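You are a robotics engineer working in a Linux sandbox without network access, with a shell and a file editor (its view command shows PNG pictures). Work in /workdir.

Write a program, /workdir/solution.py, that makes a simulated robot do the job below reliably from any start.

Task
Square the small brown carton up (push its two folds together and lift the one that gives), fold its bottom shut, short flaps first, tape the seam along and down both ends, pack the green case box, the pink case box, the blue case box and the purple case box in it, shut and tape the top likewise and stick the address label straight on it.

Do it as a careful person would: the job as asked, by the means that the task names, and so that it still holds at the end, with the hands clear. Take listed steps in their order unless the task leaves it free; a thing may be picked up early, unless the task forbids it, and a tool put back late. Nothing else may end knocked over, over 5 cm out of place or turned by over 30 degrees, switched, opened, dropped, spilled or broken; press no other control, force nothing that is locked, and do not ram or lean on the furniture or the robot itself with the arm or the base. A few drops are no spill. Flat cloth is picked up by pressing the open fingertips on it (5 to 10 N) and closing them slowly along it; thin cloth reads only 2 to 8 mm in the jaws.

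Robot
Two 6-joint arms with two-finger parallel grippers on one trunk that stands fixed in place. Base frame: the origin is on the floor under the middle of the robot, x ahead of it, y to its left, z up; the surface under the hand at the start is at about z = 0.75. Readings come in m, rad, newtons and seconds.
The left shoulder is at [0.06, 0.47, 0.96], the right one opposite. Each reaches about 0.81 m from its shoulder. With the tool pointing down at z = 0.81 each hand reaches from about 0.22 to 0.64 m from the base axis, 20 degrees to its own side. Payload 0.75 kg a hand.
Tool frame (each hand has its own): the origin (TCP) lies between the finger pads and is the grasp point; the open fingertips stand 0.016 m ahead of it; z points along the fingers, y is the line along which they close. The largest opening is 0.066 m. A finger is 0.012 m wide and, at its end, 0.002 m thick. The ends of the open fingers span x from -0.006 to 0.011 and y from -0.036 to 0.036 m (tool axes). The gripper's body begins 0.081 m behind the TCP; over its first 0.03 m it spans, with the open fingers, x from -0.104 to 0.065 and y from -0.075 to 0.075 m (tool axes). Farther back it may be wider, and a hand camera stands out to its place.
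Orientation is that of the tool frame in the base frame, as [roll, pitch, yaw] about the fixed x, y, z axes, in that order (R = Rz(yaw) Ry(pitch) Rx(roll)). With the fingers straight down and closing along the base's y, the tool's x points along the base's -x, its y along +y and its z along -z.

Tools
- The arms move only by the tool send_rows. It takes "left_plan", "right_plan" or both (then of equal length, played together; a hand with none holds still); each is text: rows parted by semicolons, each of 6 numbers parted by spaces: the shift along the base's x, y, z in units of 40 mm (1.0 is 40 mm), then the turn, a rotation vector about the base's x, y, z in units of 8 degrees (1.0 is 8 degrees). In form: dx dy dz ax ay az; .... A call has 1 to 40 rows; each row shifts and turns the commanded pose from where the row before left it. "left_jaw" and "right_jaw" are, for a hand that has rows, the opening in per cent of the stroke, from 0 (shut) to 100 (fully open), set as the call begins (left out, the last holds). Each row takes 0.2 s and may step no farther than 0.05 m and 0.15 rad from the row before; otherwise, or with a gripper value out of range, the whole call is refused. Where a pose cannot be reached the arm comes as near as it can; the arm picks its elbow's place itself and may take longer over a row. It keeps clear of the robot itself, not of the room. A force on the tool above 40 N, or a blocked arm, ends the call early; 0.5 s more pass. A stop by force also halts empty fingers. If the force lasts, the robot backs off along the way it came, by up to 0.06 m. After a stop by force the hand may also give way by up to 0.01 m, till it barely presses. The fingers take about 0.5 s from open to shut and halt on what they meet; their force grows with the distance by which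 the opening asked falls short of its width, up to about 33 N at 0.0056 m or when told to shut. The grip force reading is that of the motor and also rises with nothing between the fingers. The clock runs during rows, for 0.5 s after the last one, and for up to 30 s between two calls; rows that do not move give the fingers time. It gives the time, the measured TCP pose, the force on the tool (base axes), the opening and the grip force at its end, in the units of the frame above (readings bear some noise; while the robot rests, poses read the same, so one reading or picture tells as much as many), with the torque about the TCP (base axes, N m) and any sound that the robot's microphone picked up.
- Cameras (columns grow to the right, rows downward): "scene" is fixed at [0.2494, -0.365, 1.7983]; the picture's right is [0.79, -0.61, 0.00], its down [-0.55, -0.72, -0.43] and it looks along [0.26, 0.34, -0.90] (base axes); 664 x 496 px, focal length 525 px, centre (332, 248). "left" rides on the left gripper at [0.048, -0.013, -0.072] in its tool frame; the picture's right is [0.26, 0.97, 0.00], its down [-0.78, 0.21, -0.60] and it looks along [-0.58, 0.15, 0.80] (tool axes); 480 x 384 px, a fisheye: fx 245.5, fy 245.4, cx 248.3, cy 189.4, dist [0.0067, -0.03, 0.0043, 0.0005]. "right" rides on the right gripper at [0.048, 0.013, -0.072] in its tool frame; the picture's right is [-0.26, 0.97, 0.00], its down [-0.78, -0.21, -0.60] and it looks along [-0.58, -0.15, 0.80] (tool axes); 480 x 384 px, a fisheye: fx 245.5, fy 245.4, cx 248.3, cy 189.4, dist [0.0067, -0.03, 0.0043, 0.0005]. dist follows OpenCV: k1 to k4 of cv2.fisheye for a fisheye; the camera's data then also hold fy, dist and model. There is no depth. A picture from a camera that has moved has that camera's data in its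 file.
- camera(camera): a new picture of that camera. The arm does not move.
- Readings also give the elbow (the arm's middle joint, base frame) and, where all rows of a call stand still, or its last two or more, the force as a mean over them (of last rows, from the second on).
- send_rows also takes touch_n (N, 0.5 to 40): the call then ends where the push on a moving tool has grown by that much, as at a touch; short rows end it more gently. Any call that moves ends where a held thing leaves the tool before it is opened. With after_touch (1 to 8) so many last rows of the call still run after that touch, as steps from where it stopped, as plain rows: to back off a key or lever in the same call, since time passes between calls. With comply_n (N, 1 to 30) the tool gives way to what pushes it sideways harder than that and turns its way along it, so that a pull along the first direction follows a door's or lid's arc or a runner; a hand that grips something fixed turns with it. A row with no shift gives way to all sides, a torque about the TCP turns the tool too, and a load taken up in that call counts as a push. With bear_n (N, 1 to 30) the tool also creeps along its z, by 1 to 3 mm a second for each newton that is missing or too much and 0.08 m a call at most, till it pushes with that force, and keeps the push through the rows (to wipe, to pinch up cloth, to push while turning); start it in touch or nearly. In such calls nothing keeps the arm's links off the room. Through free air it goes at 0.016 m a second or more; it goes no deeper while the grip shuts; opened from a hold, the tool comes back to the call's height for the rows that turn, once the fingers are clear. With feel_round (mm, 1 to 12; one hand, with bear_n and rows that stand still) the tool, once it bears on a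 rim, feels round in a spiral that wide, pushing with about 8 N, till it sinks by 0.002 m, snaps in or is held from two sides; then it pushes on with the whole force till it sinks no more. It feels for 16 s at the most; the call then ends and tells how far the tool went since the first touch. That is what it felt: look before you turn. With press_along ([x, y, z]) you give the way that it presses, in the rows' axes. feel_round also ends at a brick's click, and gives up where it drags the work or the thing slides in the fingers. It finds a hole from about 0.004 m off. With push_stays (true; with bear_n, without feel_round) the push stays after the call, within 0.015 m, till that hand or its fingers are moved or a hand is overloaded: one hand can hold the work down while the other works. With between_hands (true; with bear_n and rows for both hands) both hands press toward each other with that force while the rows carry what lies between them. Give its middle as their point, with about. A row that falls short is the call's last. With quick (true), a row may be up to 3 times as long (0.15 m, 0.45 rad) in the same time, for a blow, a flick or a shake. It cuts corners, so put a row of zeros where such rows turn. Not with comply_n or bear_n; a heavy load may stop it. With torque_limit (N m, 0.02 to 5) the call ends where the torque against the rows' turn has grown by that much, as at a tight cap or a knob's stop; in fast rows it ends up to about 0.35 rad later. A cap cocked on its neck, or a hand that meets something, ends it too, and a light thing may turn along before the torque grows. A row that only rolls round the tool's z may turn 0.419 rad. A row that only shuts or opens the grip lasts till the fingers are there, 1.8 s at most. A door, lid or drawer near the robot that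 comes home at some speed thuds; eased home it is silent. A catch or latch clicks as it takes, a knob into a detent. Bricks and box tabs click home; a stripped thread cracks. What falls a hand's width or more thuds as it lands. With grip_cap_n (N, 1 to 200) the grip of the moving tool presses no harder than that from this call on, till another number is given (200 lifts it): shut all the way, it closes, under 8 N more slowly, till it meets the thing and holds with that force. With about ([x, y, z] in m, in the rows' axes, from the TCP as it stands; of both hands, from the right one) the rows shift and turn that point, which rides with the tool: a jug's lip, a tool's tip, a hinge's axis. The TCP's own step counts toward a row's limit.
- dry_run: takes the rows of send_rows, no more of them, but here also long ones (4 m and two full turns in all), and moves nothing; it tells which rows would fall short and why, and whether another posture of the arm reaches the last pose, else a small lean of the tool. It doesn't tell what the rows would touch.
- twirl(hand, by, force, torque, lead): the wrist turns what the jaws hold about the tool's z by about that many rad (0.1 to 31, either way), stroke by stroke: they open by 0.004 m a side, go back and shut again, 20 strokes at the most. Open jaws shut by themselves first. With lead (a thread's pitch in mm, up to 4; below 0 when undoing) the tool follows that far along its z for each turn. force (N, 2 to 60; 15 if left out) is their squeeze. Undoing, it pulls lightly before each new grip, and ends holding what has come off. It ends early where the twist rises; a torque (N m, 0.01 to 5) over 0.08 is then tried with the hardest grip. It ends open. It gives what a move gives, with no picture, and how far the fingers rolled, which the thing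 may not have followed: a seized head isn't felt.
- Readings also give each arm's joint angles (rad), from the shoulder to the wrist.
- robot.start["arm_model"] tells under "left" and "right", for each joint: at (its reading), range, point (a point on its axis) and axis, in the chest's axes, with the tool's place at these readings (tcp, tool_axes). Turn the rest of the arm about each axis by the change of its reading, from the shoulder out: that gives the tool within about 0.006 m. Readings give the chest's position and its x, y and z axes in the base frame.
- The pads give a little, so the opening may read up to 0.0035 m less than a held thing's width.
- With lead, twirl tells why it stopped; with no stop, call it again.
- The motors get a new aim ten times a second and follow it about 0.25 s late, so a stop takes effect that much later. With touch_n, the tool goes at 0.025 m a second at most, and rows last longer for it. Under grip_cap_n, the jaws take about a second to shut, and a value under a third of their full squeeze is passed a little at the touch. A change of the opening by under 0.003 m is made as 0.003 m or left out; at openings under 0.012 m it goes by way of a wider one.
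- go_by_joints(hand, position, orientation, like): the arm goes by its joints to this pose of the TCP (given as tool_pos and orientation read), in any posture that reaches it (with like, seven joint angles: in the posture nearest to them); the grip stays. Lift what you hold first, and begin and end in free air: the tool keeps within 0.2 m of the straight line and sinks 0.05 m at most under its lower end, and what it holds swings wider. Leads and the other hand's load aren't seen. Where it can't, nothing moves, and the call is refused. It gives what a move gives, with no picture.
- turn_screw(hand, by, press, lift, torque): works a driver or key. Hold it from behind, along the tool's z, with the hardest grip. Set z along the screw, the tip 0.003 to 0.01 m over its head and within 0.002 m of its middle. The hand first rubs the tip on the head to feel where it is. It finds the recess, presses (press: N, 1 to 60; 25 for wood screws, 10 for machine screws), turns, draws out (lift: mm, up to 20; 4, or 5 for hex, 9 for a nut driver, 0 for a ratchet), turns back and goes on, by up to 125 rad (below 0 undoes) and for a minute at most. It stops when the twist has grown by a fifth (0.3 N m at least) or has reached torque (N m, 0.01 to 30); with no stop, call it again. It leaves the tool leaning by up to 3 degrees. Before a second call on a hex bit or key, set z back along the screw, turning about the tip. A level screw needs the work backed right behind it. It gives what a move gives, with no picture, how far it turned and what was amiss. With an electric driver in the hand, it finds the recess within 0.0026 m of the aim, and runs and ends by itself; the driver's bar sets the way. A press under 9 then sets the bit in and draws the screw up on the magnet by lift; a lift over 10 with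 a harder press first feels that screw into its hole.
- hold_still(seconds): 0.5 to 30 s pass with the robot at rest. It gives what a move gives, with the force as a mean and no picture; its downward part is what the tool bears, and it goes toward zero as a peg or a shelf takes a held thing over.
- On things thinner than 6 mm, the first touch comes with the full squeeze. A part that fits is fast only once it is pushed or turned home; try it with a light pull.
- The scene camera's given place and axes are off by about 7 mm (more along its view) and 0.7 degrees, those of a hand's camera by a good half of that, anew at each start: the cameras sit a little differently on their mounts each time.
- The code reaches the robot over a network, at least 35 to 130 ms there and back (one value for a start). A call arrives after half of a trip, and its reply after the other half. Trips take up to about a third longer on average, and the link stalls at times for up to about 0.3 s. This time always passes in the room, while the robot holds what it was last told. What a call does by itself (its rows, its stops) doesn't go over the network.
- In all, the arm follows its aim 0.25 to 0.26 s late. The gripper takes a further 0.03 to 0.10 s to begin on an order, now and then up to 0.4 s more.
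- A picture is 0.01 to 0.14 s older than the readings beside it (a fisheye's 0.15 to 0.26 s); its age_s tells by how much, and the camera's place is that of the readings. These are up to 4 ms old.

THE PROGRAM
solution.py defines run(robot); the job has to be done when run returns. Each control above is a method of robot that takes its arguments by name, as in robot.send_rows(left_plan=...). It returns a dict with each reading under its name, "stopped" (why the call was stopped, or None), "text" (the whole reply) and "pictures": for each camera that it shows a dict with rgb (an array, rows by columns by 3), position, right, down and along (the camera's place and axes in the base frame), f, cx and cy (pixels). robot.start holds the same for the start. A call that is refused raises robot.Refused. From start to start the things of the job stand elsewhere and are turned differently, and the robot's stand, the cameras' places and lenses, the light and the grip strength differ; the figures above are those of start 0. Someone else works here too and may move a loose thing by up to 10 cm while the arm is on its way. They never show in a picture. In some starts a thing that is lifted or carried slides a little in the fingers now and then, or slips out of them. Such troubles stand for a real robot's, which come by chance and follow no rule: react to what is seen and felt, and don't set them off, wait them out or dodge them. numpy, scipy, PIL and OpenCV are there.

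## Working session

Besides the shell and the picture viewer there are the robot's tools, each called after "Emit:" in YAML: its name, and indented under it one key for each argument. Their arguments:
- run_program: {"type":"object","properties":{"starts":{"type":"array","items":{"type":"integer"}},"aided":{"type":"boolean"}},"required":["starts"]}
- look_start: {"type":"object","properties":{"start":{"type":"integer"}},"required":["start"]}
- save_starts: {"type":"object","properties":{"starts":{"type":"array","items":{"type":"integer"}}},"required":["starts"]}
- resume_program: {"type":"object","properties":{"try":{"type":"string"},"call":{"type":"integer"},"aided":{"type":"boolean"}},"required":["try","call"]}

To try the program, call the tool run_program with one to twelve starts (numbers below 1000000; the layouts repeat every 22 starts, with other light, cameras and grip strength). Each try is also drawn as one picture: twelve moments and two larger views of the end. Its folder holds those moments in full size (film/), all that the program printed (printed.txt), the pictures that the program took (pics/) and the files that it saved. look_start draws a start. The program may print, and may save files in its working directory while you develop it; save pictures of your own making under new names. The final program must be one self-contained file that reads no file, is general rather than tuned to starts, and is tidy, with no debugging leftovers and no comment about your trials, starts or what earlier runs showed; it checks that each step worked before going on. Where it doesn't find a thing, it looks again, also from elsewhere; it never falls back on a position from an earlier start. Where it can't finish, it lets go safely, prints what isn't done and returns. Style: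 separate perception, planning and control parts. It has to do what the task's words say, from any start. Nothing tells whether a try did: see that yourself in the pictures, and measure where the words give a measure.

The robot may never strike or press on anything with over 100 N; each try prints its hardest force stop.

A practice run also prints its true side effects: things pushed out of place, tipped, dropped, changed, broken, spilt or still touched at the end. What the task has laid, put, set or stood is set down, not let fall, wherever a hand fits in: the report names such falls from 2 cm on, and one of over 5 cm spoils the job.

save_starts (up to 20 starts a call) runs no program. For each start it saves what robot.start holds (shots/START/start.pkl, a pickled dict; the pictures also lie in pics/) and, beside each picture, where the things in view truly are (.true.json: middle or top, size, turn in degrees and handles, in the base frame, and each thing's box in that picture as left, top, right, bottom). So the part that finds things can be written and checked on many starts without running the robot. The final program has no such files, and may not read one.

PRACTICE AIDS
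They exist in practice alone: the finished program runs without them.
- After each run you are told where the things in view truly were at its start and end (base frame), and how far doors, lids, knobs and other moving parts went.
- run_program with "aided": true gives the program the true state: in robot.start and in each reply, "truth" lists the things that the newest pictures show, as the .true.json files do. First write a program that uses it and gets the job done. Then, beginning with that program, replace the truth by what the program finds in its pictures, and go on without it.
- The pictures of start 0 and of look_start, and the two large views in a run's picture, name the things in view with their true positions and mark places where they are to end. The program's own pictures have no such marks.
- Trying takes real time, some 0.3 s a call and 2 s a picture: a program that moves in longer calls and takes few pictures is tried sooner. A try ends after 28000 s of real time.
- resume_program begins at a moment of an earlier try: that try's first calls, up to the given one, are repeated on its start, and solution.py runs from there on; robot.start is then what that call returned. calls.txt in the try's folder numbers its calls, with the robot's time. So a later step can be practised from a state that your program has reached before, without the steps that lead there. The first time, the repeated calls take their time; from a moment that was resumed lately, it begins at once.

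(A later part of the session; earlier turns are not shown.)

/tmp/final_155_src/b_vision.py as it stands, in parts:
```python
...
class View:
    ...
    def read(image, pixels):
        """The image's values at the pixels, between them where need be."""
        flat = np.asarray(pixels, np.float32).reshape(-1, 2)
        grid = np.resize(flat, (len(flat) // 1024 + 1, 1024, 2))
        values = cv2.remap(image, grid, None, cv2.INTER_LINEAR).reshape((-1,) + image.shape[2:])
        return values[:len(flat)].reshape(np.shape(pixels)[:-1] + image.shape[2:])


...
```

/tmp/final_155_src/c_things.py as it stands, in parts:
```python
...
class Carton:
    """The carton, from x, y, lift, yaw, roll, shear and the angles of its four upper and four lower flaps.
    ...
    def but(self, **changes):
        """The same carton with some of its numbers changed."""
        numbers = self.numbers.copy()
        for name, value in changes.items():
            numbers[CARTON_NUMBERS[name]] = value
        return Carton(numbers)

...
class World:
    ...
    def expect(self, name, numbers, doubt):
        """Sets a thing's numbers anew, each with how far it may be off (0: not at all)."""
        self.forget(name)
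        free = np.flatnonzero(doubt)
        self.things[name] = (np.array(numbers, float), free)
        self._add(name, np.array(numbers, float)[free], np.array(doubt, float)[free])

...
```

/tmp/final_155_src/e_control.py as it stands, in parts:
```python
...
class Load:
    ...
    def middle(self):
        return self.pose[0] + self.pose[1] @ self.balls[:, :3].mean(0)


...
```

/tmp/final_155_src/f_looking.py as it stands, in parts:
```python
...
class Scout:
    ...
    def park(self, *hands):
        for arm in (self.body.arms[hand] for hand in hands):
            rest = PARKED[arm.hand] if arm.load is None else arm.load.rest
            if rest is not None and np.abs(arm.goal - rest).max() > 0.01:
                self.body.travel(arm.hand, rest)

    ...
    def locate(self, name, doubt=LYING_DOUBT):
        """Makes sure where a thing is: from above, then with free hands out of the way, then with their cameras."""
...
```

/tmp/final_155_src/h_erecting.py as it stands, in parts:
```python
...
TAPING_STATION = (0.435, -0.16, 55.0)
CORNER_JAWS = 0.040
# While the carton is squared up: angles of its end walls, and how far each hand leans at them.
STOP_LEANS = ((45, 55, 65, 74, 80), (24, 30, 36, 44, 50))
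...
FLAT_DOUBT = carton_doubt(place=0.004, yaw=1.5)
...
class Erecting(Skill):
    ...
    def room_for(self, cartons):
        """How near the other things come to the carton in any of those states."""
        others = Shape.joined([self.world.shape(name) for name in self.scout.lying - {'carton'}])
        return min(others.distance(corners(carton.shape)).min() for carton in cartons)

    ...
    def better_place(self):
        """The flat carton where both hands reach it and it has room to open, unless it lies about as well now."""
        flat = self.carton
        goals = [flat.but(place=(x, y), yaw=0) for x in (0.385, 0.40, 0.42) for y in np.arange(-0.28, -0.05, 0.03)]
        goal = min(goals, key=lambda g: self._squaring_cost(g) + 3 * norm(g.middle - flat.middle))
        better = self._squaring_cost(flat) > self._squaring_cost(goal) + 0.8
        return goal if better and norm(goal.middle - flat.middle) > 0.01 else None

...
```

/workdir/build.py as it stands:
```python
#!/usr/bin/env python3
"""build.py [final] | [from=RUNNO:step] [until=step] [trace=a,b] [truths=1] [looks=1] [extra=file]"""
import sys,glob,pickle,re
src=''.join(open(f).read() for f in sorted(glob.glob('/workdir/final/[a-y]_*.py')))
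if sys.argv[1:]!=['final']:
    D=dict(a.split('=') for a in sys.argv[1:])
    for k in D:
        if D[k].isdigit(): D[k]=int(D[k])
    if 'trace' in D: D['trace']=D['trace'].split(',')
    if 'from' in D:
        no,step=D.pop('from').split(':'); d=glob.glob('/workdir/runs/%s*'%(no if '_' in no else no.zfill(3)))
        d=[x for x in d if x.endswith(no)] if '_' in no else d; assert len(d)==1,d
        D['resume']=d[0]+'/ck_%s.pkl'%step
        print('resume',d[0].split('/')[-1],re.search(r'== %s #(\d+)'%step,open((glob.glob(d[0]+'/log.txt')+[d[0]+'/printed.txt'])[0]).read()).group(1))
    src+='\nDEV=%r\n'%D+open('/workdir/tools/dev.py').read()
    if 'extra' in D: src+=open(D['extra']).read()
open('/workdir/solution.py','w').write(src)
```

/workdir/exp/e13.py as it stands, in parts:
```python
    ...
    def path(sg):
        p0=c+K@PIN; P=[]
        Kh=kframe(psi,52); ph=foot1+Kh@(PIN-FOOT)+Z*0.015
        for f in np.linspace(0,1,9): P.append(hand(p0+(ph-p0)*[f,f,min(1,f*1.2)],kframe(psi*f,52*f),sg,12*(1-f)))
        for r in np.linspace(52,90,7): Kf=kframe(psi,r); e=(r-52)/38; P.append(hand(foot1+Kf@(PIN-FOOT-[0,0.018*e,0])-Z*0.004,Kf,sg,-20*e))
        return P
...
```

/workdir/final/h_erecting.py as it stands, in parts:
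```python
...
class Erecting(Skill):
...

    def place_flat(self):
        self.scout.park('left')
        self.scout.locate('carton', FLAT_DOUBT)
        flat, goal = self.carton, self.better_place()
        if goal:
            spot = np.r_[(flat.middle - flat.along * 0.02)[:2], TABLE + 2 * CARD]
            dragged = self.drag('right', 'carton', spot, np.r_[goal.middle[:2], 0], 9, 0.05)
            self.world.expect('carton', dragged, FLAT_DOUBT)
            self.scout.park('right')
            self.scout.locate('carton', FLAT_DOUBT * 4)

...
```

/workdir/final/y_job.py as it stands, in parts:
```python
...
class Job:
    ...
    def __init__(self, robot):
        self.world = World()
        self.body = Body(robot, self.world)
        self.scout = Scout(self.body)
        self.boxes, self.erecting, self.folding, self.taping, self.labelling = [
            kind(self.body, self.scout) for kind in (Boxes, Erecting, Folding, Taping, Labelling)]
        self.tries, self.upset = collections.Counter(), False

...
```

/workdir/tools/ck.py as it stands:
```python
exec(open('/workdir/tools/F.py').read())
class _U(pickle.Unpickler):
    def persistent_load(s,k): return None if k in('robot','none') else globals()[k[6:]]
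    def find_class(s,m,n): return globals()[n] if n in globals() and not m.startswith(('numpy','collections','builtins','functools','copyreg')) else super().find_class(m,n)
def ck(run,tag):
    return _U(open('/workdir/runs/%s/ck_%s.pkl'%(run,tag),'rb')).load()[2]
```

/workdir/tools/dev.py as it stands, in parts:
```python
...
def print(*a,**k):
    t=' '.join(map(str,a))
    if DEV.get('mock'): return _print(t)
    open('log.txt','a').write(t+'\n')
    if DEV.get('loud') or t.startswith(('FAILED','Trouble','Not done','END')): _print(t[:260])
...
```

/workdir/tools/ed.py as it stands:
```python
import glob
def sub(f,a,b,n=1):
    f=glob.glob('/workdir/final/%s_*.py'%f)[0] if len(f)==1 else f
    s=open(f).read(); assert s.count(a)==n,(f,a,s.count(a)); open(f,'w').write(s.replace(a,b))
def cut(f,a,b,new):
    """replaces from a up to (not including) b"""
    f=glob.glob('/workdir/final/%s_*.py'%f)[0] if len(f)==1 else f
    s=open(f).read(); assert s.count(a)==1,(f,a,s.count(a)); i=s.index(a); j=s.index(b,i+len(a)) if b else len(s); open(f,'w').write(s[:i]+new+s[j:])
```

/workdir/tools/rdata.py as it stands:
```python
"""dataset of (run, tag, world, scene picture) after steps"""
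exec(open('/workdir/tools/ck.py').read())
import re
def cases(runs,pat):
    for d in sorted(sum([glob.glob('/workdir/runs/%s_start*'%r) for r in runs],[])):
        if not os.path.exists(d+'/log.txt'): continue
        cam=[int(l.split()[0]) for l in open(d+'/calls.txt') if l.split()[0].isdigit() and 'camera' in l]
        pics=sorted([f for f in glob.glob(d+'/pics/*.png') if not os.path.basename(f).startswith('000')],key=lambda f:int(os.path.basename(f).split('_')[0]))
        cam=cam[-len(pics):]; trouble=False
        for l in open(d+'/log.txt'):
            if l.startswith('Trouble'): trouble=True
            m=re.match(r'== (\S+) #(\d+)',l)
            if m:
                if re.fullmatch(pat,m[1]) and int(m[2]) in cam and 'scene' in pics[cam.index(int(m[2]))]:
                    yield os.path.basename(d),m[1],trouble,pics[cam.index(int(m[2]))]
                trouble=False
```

View /workdir/view/a.png

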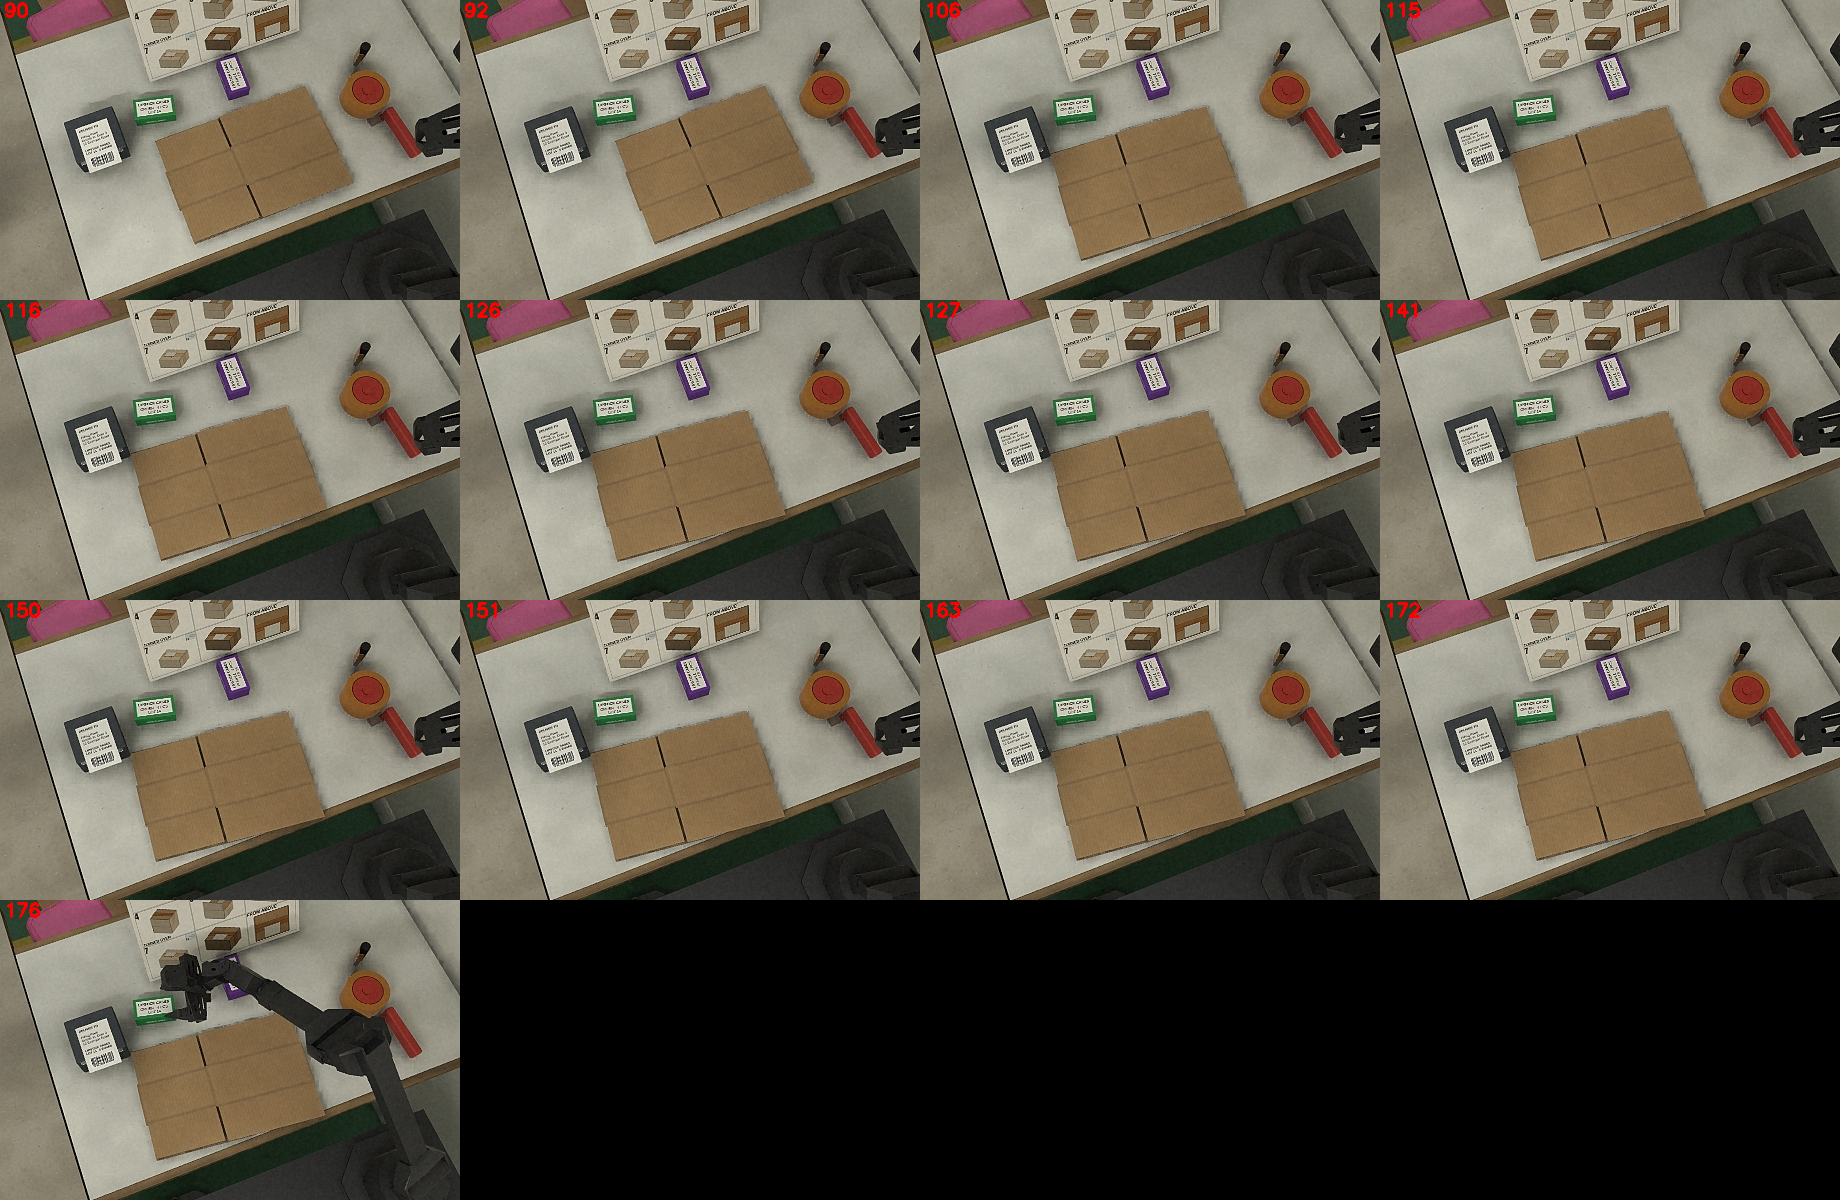

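```bash
cd /workdir && python3 - <<'E'
import sys; sys.path.insert(0,'tools')
from ed import *
sub('h','''    def place_flat(self):
        self.scout.park('left')
        self.scout.locate('carton', FLAT_DOUBT)
        flat, goal = self.carton, self.better_place()
        if goal:
''','''    def _first_leg(self, flat, goal):
        """The goal, unless the straight way there passes close by something: then only the part toward the robot."""
        way = [Carton(numbers) for numbers in np.linspace(flat.numbers, goal.numbers, 12)[1:]]
        if self.room_for(way) < 0.018 and flat.middle[0] - goal.middle[0] > 0.012:
            return goal.but(place=(goal.middle[0], flat.middle[1]))
        return goal

    def place_flat(self):
        self.scout.park('left')
        self.scout.locate('carton', FLAT_DOUBT)
        flat, goal = self.carton, self.better_place()
        if goal:
            goal = self._first_leg(flat, goal)
''')
E
cat > /tmp/fl.py <<'E'
exec(open('/workdir/tools/ck.py').read())
import re
for d in sorted(glob.glob('/workdir/runs/151_start*')+glob.glob('/workdir/runs/141_start*')+glob.glob('/workdir/runs/136_start*'),key=lambda d:int(d.split('start')[-1])%22):
    marks=re.findall(r'== (\S+) #(\d+)',open(d+'/log.txt').read()); names=[m[0] for m in marks]
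    if 'flat' not in names: continue
    S=ck(os.path.basename(d),names[names.index('flat')-1]); e=S['erecting']; o=[]
    for k in range(4):
        flat,goal=e.carton,e.better_place()
        if not goal: break
        g=e._first_leg(flat,goal); way=[Carton(n) for n in np.linspace(flat.numbers,g.numbers,12)[1:]]
        o.append('%s y%.0f -> %s%s room %.0f'%(np.round(flat.middle[:2]*1e3),flat.yaw,np.round(g.middle[:2]*1e3),'' if g is goal else ' LEG',e.room_for(way)*1e3)); e.world.expect('carton',g.numbers,FLAT_DOUBT)
    print(int(d.split('start')[-1])%22,os.path.basename(d),sum(n.startswith('flat') for n in names),' | '.join(o))
E
python3 /tmp/fl.py
```

```text
0 151_start132 1 [ 490. -146.] y-3 -> [ 420. -146.] LEG room 0
0 141_start110 2 [ 493. -142.] y-3 -> [ 420. -142.] LEG room 11
0 136_start88 1 [ 494. -139.] y-3 -> [ 420. -139.] LEG room 10
1 151_start133 1 [ 478. -172.] y-0 -> [ 420. -160.] room 51
1 141_start111 1 [ 480. -174.] y-1 -> [ 420. -160.] room 51
2 141_start112 3 [ 441. -137.] y-17 -> [ 420. -130.] room 27
4 141_start114 1 [ 431. -358.] y7 -> [ 400. -220.] room 41
4 136_start92 1 [ 426. -361.] y6 -> [ 385. -220.] room 43
6 141_start116 1 [ 481. -119.] y0 -> [ 420. -160.] room 23
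7 141_start117 1 [442. -72.] y-12 -> [ 420. -100.] room 30
8 141_start118 1 [ 453. -103.] y-17 -> [ 420. -130.] room 50
8 136_start96 1 [ 454. -108.] y-17 -> [ 420. -130.] room 51
9 141_start119 1 [ 416. -141.] y-3 -> [ 400. -130.] room 25
10 141_start120 4 [ 480. -129.] y-7 -> [ 420. -160.] room 24
10 136_start98 4 [ 475. -132.] y-8 -> [ 420. -160.] room 26
11 141_start121 1 [ 462. -161.] y17 -> [ 420. -160.] room 22
12 151_start122 2 [ 444. -138.] y-10 -> [ 420. -138.] LEG room 11
13 151_start123 1 [ 437. -160.] y15 -> [ 420. -160.] room 53
14 151_start124 1 [ 401. -163.] y5 -> [ 420. -160.] room 72
15 136_start103 1 [ 424. -121.] y5 -> [ 420. -130.] room 36
16 151_start126 2 [ 463. -257.] y0 -> [ 420. -220.] room 30
16 136_start104 2 [ 461. -257.] y0 -> [ 420. -220.] room 30
17 151_start127 1 [ 418. -179.] y-5 -> [ 420. -190.] room 19
19 151_start129 4 [ 430. -320.] y0 -> [ 400. -320.] LEG room 38 | [ 400. -320.] y0 -> [ 400. -220.] room 14
19 136_start107 4 [ 431. -318.] y0 -> [ 400. -318.] LEG room 38 | [ 400. -318.] y0 -> [ 400. -220.] room 16
20 151_start130 1 [ 438. -268.] y7 -> [ 420. -268.] LEG room 19 | [ 420. -268.] y0 -> [ 420. -250.] room 20
20 136_start108 1 [ 436. -273.] y6 -> [ 420. -273.] LEG room 19 | [ 420. -273.] y0 -> [ 420. -250.] room 19
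21 151_start131 2 [ 432. -129.] y-1 -> [ 420. -130.] room 19
21 136_start109 2 [ 431. -130.] y-1 -> [ 420. -130.] room 18
```

```bash
cd /workdir && python3 - <<'E'
import sys; sys.path.insert(0,'tools')
from ed import *
cut('h','    def _first_leg','    def place_flat','''    def _first_leg(self, flat, goal):
        """The goal, or else a place nearer the robot if the straight way would graze something and that one not."""
        def room(end):
            return self.room_for(map(Carton, np.linspace(flat.numbers, end.numbers, 12)[1:]))

        nearer = goal.but(place=(FLAT_DISTANCES[0], flat.middle[1]))
        return nearer if room(goal) < 0.012 and room(nearer) > 0.03 and nearer.middle[0] < flat.middle[0] - 0.012 else goal

''')
sub('h','''        return nearer if room(goal) < 0.012 and room(nearer) > 0.03 and nearer.middle[0] < flat.middle[0] - 0.012 else goal
''','''        worth_it = flat.middle[0] - nearer.middle[0] > 0.012 and room(goal) < 0.012 and room(nearer) > 0.03
        return nearer if worth_it else goal
''')
sub('h','for x in (0.385, 0.40, 0.42) for','for x in FLAT_DISTANCES for')
sub('h','''CORNER_JAWS = 0.040
''','''FLAT_DISTANCES = (0.385, 0.40, 0.42)
CORNER_JAWS = 0.040
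''')
E
sed -i "s/o.append('%s y%.0f -> %s%s room %.0f'%(/o.append('(straight %.0f) '%(e.room_for(map(Carton,np.linspace(flat.numbers,goal.numbers,12)[1:]))*1e3)+'%s y%.0f -> %s%s room %.0f'%(/" /tmp/fl.py; python3 /tmp/fl.py | grep -E "LEG|^(0|12|19|20) "; grep -n "_first_leg" -A10 final/h_erecting.py | head -32
```

```text
0 151_start132 1 (straight 0) [ 490. -146.] y-3 -> [ 420. -160.] room 0
0 141_start110 2 (straight 12) [ 493. -142.] y-3 -> [ 420. -160.] room 12
0 136_start88 1 (straight 11) [ 494. -139.] y-3 -> [ 420. -160.] room 11
12 151_start122 2 (straight 11) [ 444. -138.] y-10 -> [ 420. -130.] room 11
19 151_start129 4 (straight 6) [ 430. -320.] y0 -> [ 385. -320.] LEG room 40 | (straight 14) [ 385. -320.] y0 -> [ 400. -220.] room 14
19 136_start107 4 (straight 8) [ 431. -318.] y0 -> [ 385. -318.] LEG room 39 | (straight 16) [ 385. -318.] y0 -> [ 400. -220.] room 16
20 151_start130 1 (straight 18) [ 438. -268.] y7 -> [ 420. -250.] room 18
20 136_start108 1 (straight 17) [ 436. -273.] y6 -> [ 420. -250.] room 17
57:    def _first_leg(self, flat, goal):
58-        """The goal, or else a place nearer the robot if the straight way would graze something and that one not."""
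59-        def room(end):
60-            return self.room_for(map(Carton, np.linspace(flat.numbers, end.numbers, 12)[1:]))
61-
62-        nearer = goal.but(place=(FLAT_DISTANCES[0], flat.middle[1]))
63-        worth_it = flat.middle[0] - nearer.middle[0] > 0.012 and room(goal) < 0.012 and room(nearer) > 0.03
64-        return nearer if worth_it else goal
65-
66-    def place_flat(self):
67-        self.scout.park('left')
--
71:            goal = self._first_leg(flat, goal)
72-            spot = np.r_[(flat.middle - flat.along * 0.02)[:2], TABLE + 2 * CARD]
73-            dragged = self.drag('right', 'carton', spot, np.r_[goal.middle[:2], 0], 9, 0.05)
74-            self.world.expect('carton', dragged, FLAT_DOUBT)
75-            self.scout.park('right')
76-            self.scout.locate('carton', FLAT_DOUBT * 4)
77-
78-    def square(self):
79-        """The left fingers stop the fold that lies on the table while the right ones push the other fold toward
80-        it and lift it, the harder the oftener it has not given. The walls are then bent well past upright, so that
81-        they spring back to square."""
```

```bash
cd /workdir && timeout 170 python3 tools/mock2.py 18-20 2>&1 | tail -6; ./build.py final && python3 -m py_compile solution.py && awk 'length>120' solution.py | wc -l && (python3 -m pyflakes solution.py 2>/dev/null; true) && grep -n -i -E "DEV|pickle|open\(|truth|debug|layout|start [0-9]" solution.py | head; md5sum solution.py; cp solution.py /tmp/final_157.py; diff /tmp/final_155.py solution.py
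```

```text
130 92 118 18 (32s)  pack:1937 l reach 15.0; take:2793 l feeder -1.8; take:2797 l feeder -19.9
0
a9c05d2b6461f31af04898e0b25c3eff  solution.py
1990a1991
> FLAT_DISTANCES = (0.385, 0.40, 0.42)
2034c2035
<         goals = [flat.but(place=(x, y), yaw=0) for x in (0.385, 0.40, 0.42) for y in np.arange(-0.28, -0.05, 0.03)]
---
>         goals = [flat.but(place=(x, y), yaw=0) for x in FLAT_DISTANCES for y in np.arange(-0.28, -0.05, 0.03)]
2038a2040,2048
>     def _first_leg(self, flat, goal):
>         """The goal, or else a place nearer the robot if the straight way would graze something and that one not."""
>         def room(end):
>             return self.room_for(map(Carton, np.linspace(flat.numbers, end.numbers, 12)[1:]))
> 
>         nearer = goal.but(place=(FLAT_DISTANCES[0], flat.middle[1]))
>         worth_it = flat.middle[0] - nearer.middle[0] > 0.012 and room(goal) < 0.012 and room(nearer) > 0.03
>         return nearer if worth_it else goal
> 
2043a2054
>             goal = self._first_leg(flat, goal)
2259a2271
> MOST_UNEVEN = 18
2267c2279
<         """Takes the hands off and measures how the carton has come out."""
---
>         """Takes the hands off and measures how the carton has come out. Gives the views."""
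2271a2284,2294
>         return views
> 
>     def _short_angles(self, views):
>         """The angles of the two short flaps, of which one may have been bent without the other."""
>         carton = self.carton
>         lopsided = [carton.but(short=angles) for bend in (25, 50, 75) for angles in ((bend, 0), (0, bend))]
>         best, fitted = self.world.recognise(views, [carton, *lopsided], 0.003)
>         if np.abs(fitted[best].upper - carton.upper)[[LEFT, RIGHT]].max() > MOST_UNEVEN / 2:
>             self.world.expect('carton', fitted[best].numbers, STANDING_DOUBT / 2)
>             self.scout.examine(STANDING_DOUBT / 2)
>         return self.carton.upper[[LEFT, RIGHT]]
2274,2276c2297,2302
<         """Bends both short flaps far in at once, so that they come to rest nearly level."""
<         body = self.body
<         self.scout.examine(STANDING_DOUBT / 2)
---
>         """Bends both short flaps far in at once, so that they come to rest nearly level. Uneven flaps don't balance
>         each other: then the higher one is only bent to match the other, whose hand backs the end wall."""
>         body, backing = self.body, None
>         angles = self._short_angles(self.scout.examine(STANDING_DOUBT / 2))
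>         if np.ptp(angles) > MOST_UNEVEN and angles.min() < 40:
>             backing, deepest = HANDS[angles.argmax()], np.clip(angles.max() / SET_SHARE, 45, 95)
2279c2305,2306
<             tip, normal = self.carton.on_flap(END_FLAP[hand], angle, 0.062, 0.0035 + gap)
---
>             angle, radius, force = (0, -0.012, 0) if hand == backing else (min(angle, deepest), 0.062, force)
>             tip, normal = self.carton.on_flap(END_FLAP[hand], angle, radius, 0.0035 + gap)
2287c2314
<         first = self.carton.upper[[LEFT, RIGHT]].min()
---
>         first = angles.min()
2298,2299c2325,2326
<         self._inspect(self.carton.but(short=SET_SHARE * deepest, shear=0), short=6)
<         if self.carton.upper[[LEFT, RIGHT]].min() < SET_SHARE * deepest - 14:
---
>         views = self._inspect(self.carton.but(short=np.maximum(angles, SET_SHARE * deepest), shear=0), short=6)
>         if self._short_angles(views).min() < SET_SHARE * deepest - 14:
```

```bash
cd /workdir && cat tools/mock2.py; time timeout 150 python3 tools/mock2.py 19-20; md5sum solution.py
```

```text
"""mock2.py starts(a-b,c) [until] : kinematic dry run of final/"""
import sys,glob,pickle,io,contextlib,time,os
os.environ['OMP_NUM_THREADS']=os.environ['OPENBLAS_NUM_THREADS']='1'
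def one(s):
    G={'__name__':'m'}; exec(open('/workdir/tools/F.py').read(),G); N=G['true_numbers'](G['truth'](s))
    src=''.join(open(f).read() for f in sorted(glob.glob('/workdir/final/[a-y]_*.py')))
    D={'mock':1,'heard':0,'keep':0,'until':sys.argv[2] if len(sys.argv)>2 else None,'trace':sys.argv[3].split(',') if len(sys.argv)>3 else None}
    exec(compile(src+'\nDEV=%r\n'%D+open('/workdir/tools/dev.py').read()+open('/workdir/tools/mock_hooks.py').read(),'sol','exec'),G)
    out=io.StringIO(); t=time.time()
    with contextlib.redirect_stdout(out): G['mock'](pickle.load(open('/workdir/shots/%d/start.pkl'%s,'rb')),N)
    return '%2d (%.0fs) %s'%(s,time.time()-t,out.getvalue().strip())
if __name__=='__main__':
    S=[]
    for p in sys.argv[1].split(','): a=p.split('-'); S+=range(int(a[0]),int(a[-1])+1)
    from multiprocessing import Pool
    with Pool(min(len(S),os.cpu_count())) as P:
        import re; seen={}
        for o in P.imap(one,S):
            head,_,rest=o.rpartition('\n') if '\n' in o else (o[:9],'',o[9:])
            notes=[n for n in rest.split(' ',2)[-1].split('; ') if n and abs(seen.get(n.rsplit(' ',1)[0],99)-float(n.rsplit(' ',1)[1]))>3] if rest.count(' ')>2 and 'reach' in rest else []
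            seen.update({n.rsplit(' ',1)[0]:float(n.rsplit(' ',1)[1]) for n in notes})
            if 'FAILED' in head or notes or len(sys.argv)>3: print(head.replace('has no room for the next move','')[:400 if len(sys.argv)<4 else None],'; '.join(notes))
a9c05d2b6461f31af04898e0b25c3eff  solution.py118 130 
real	0m36.720s
user	1m9.482s
sys	0m0.170s
```

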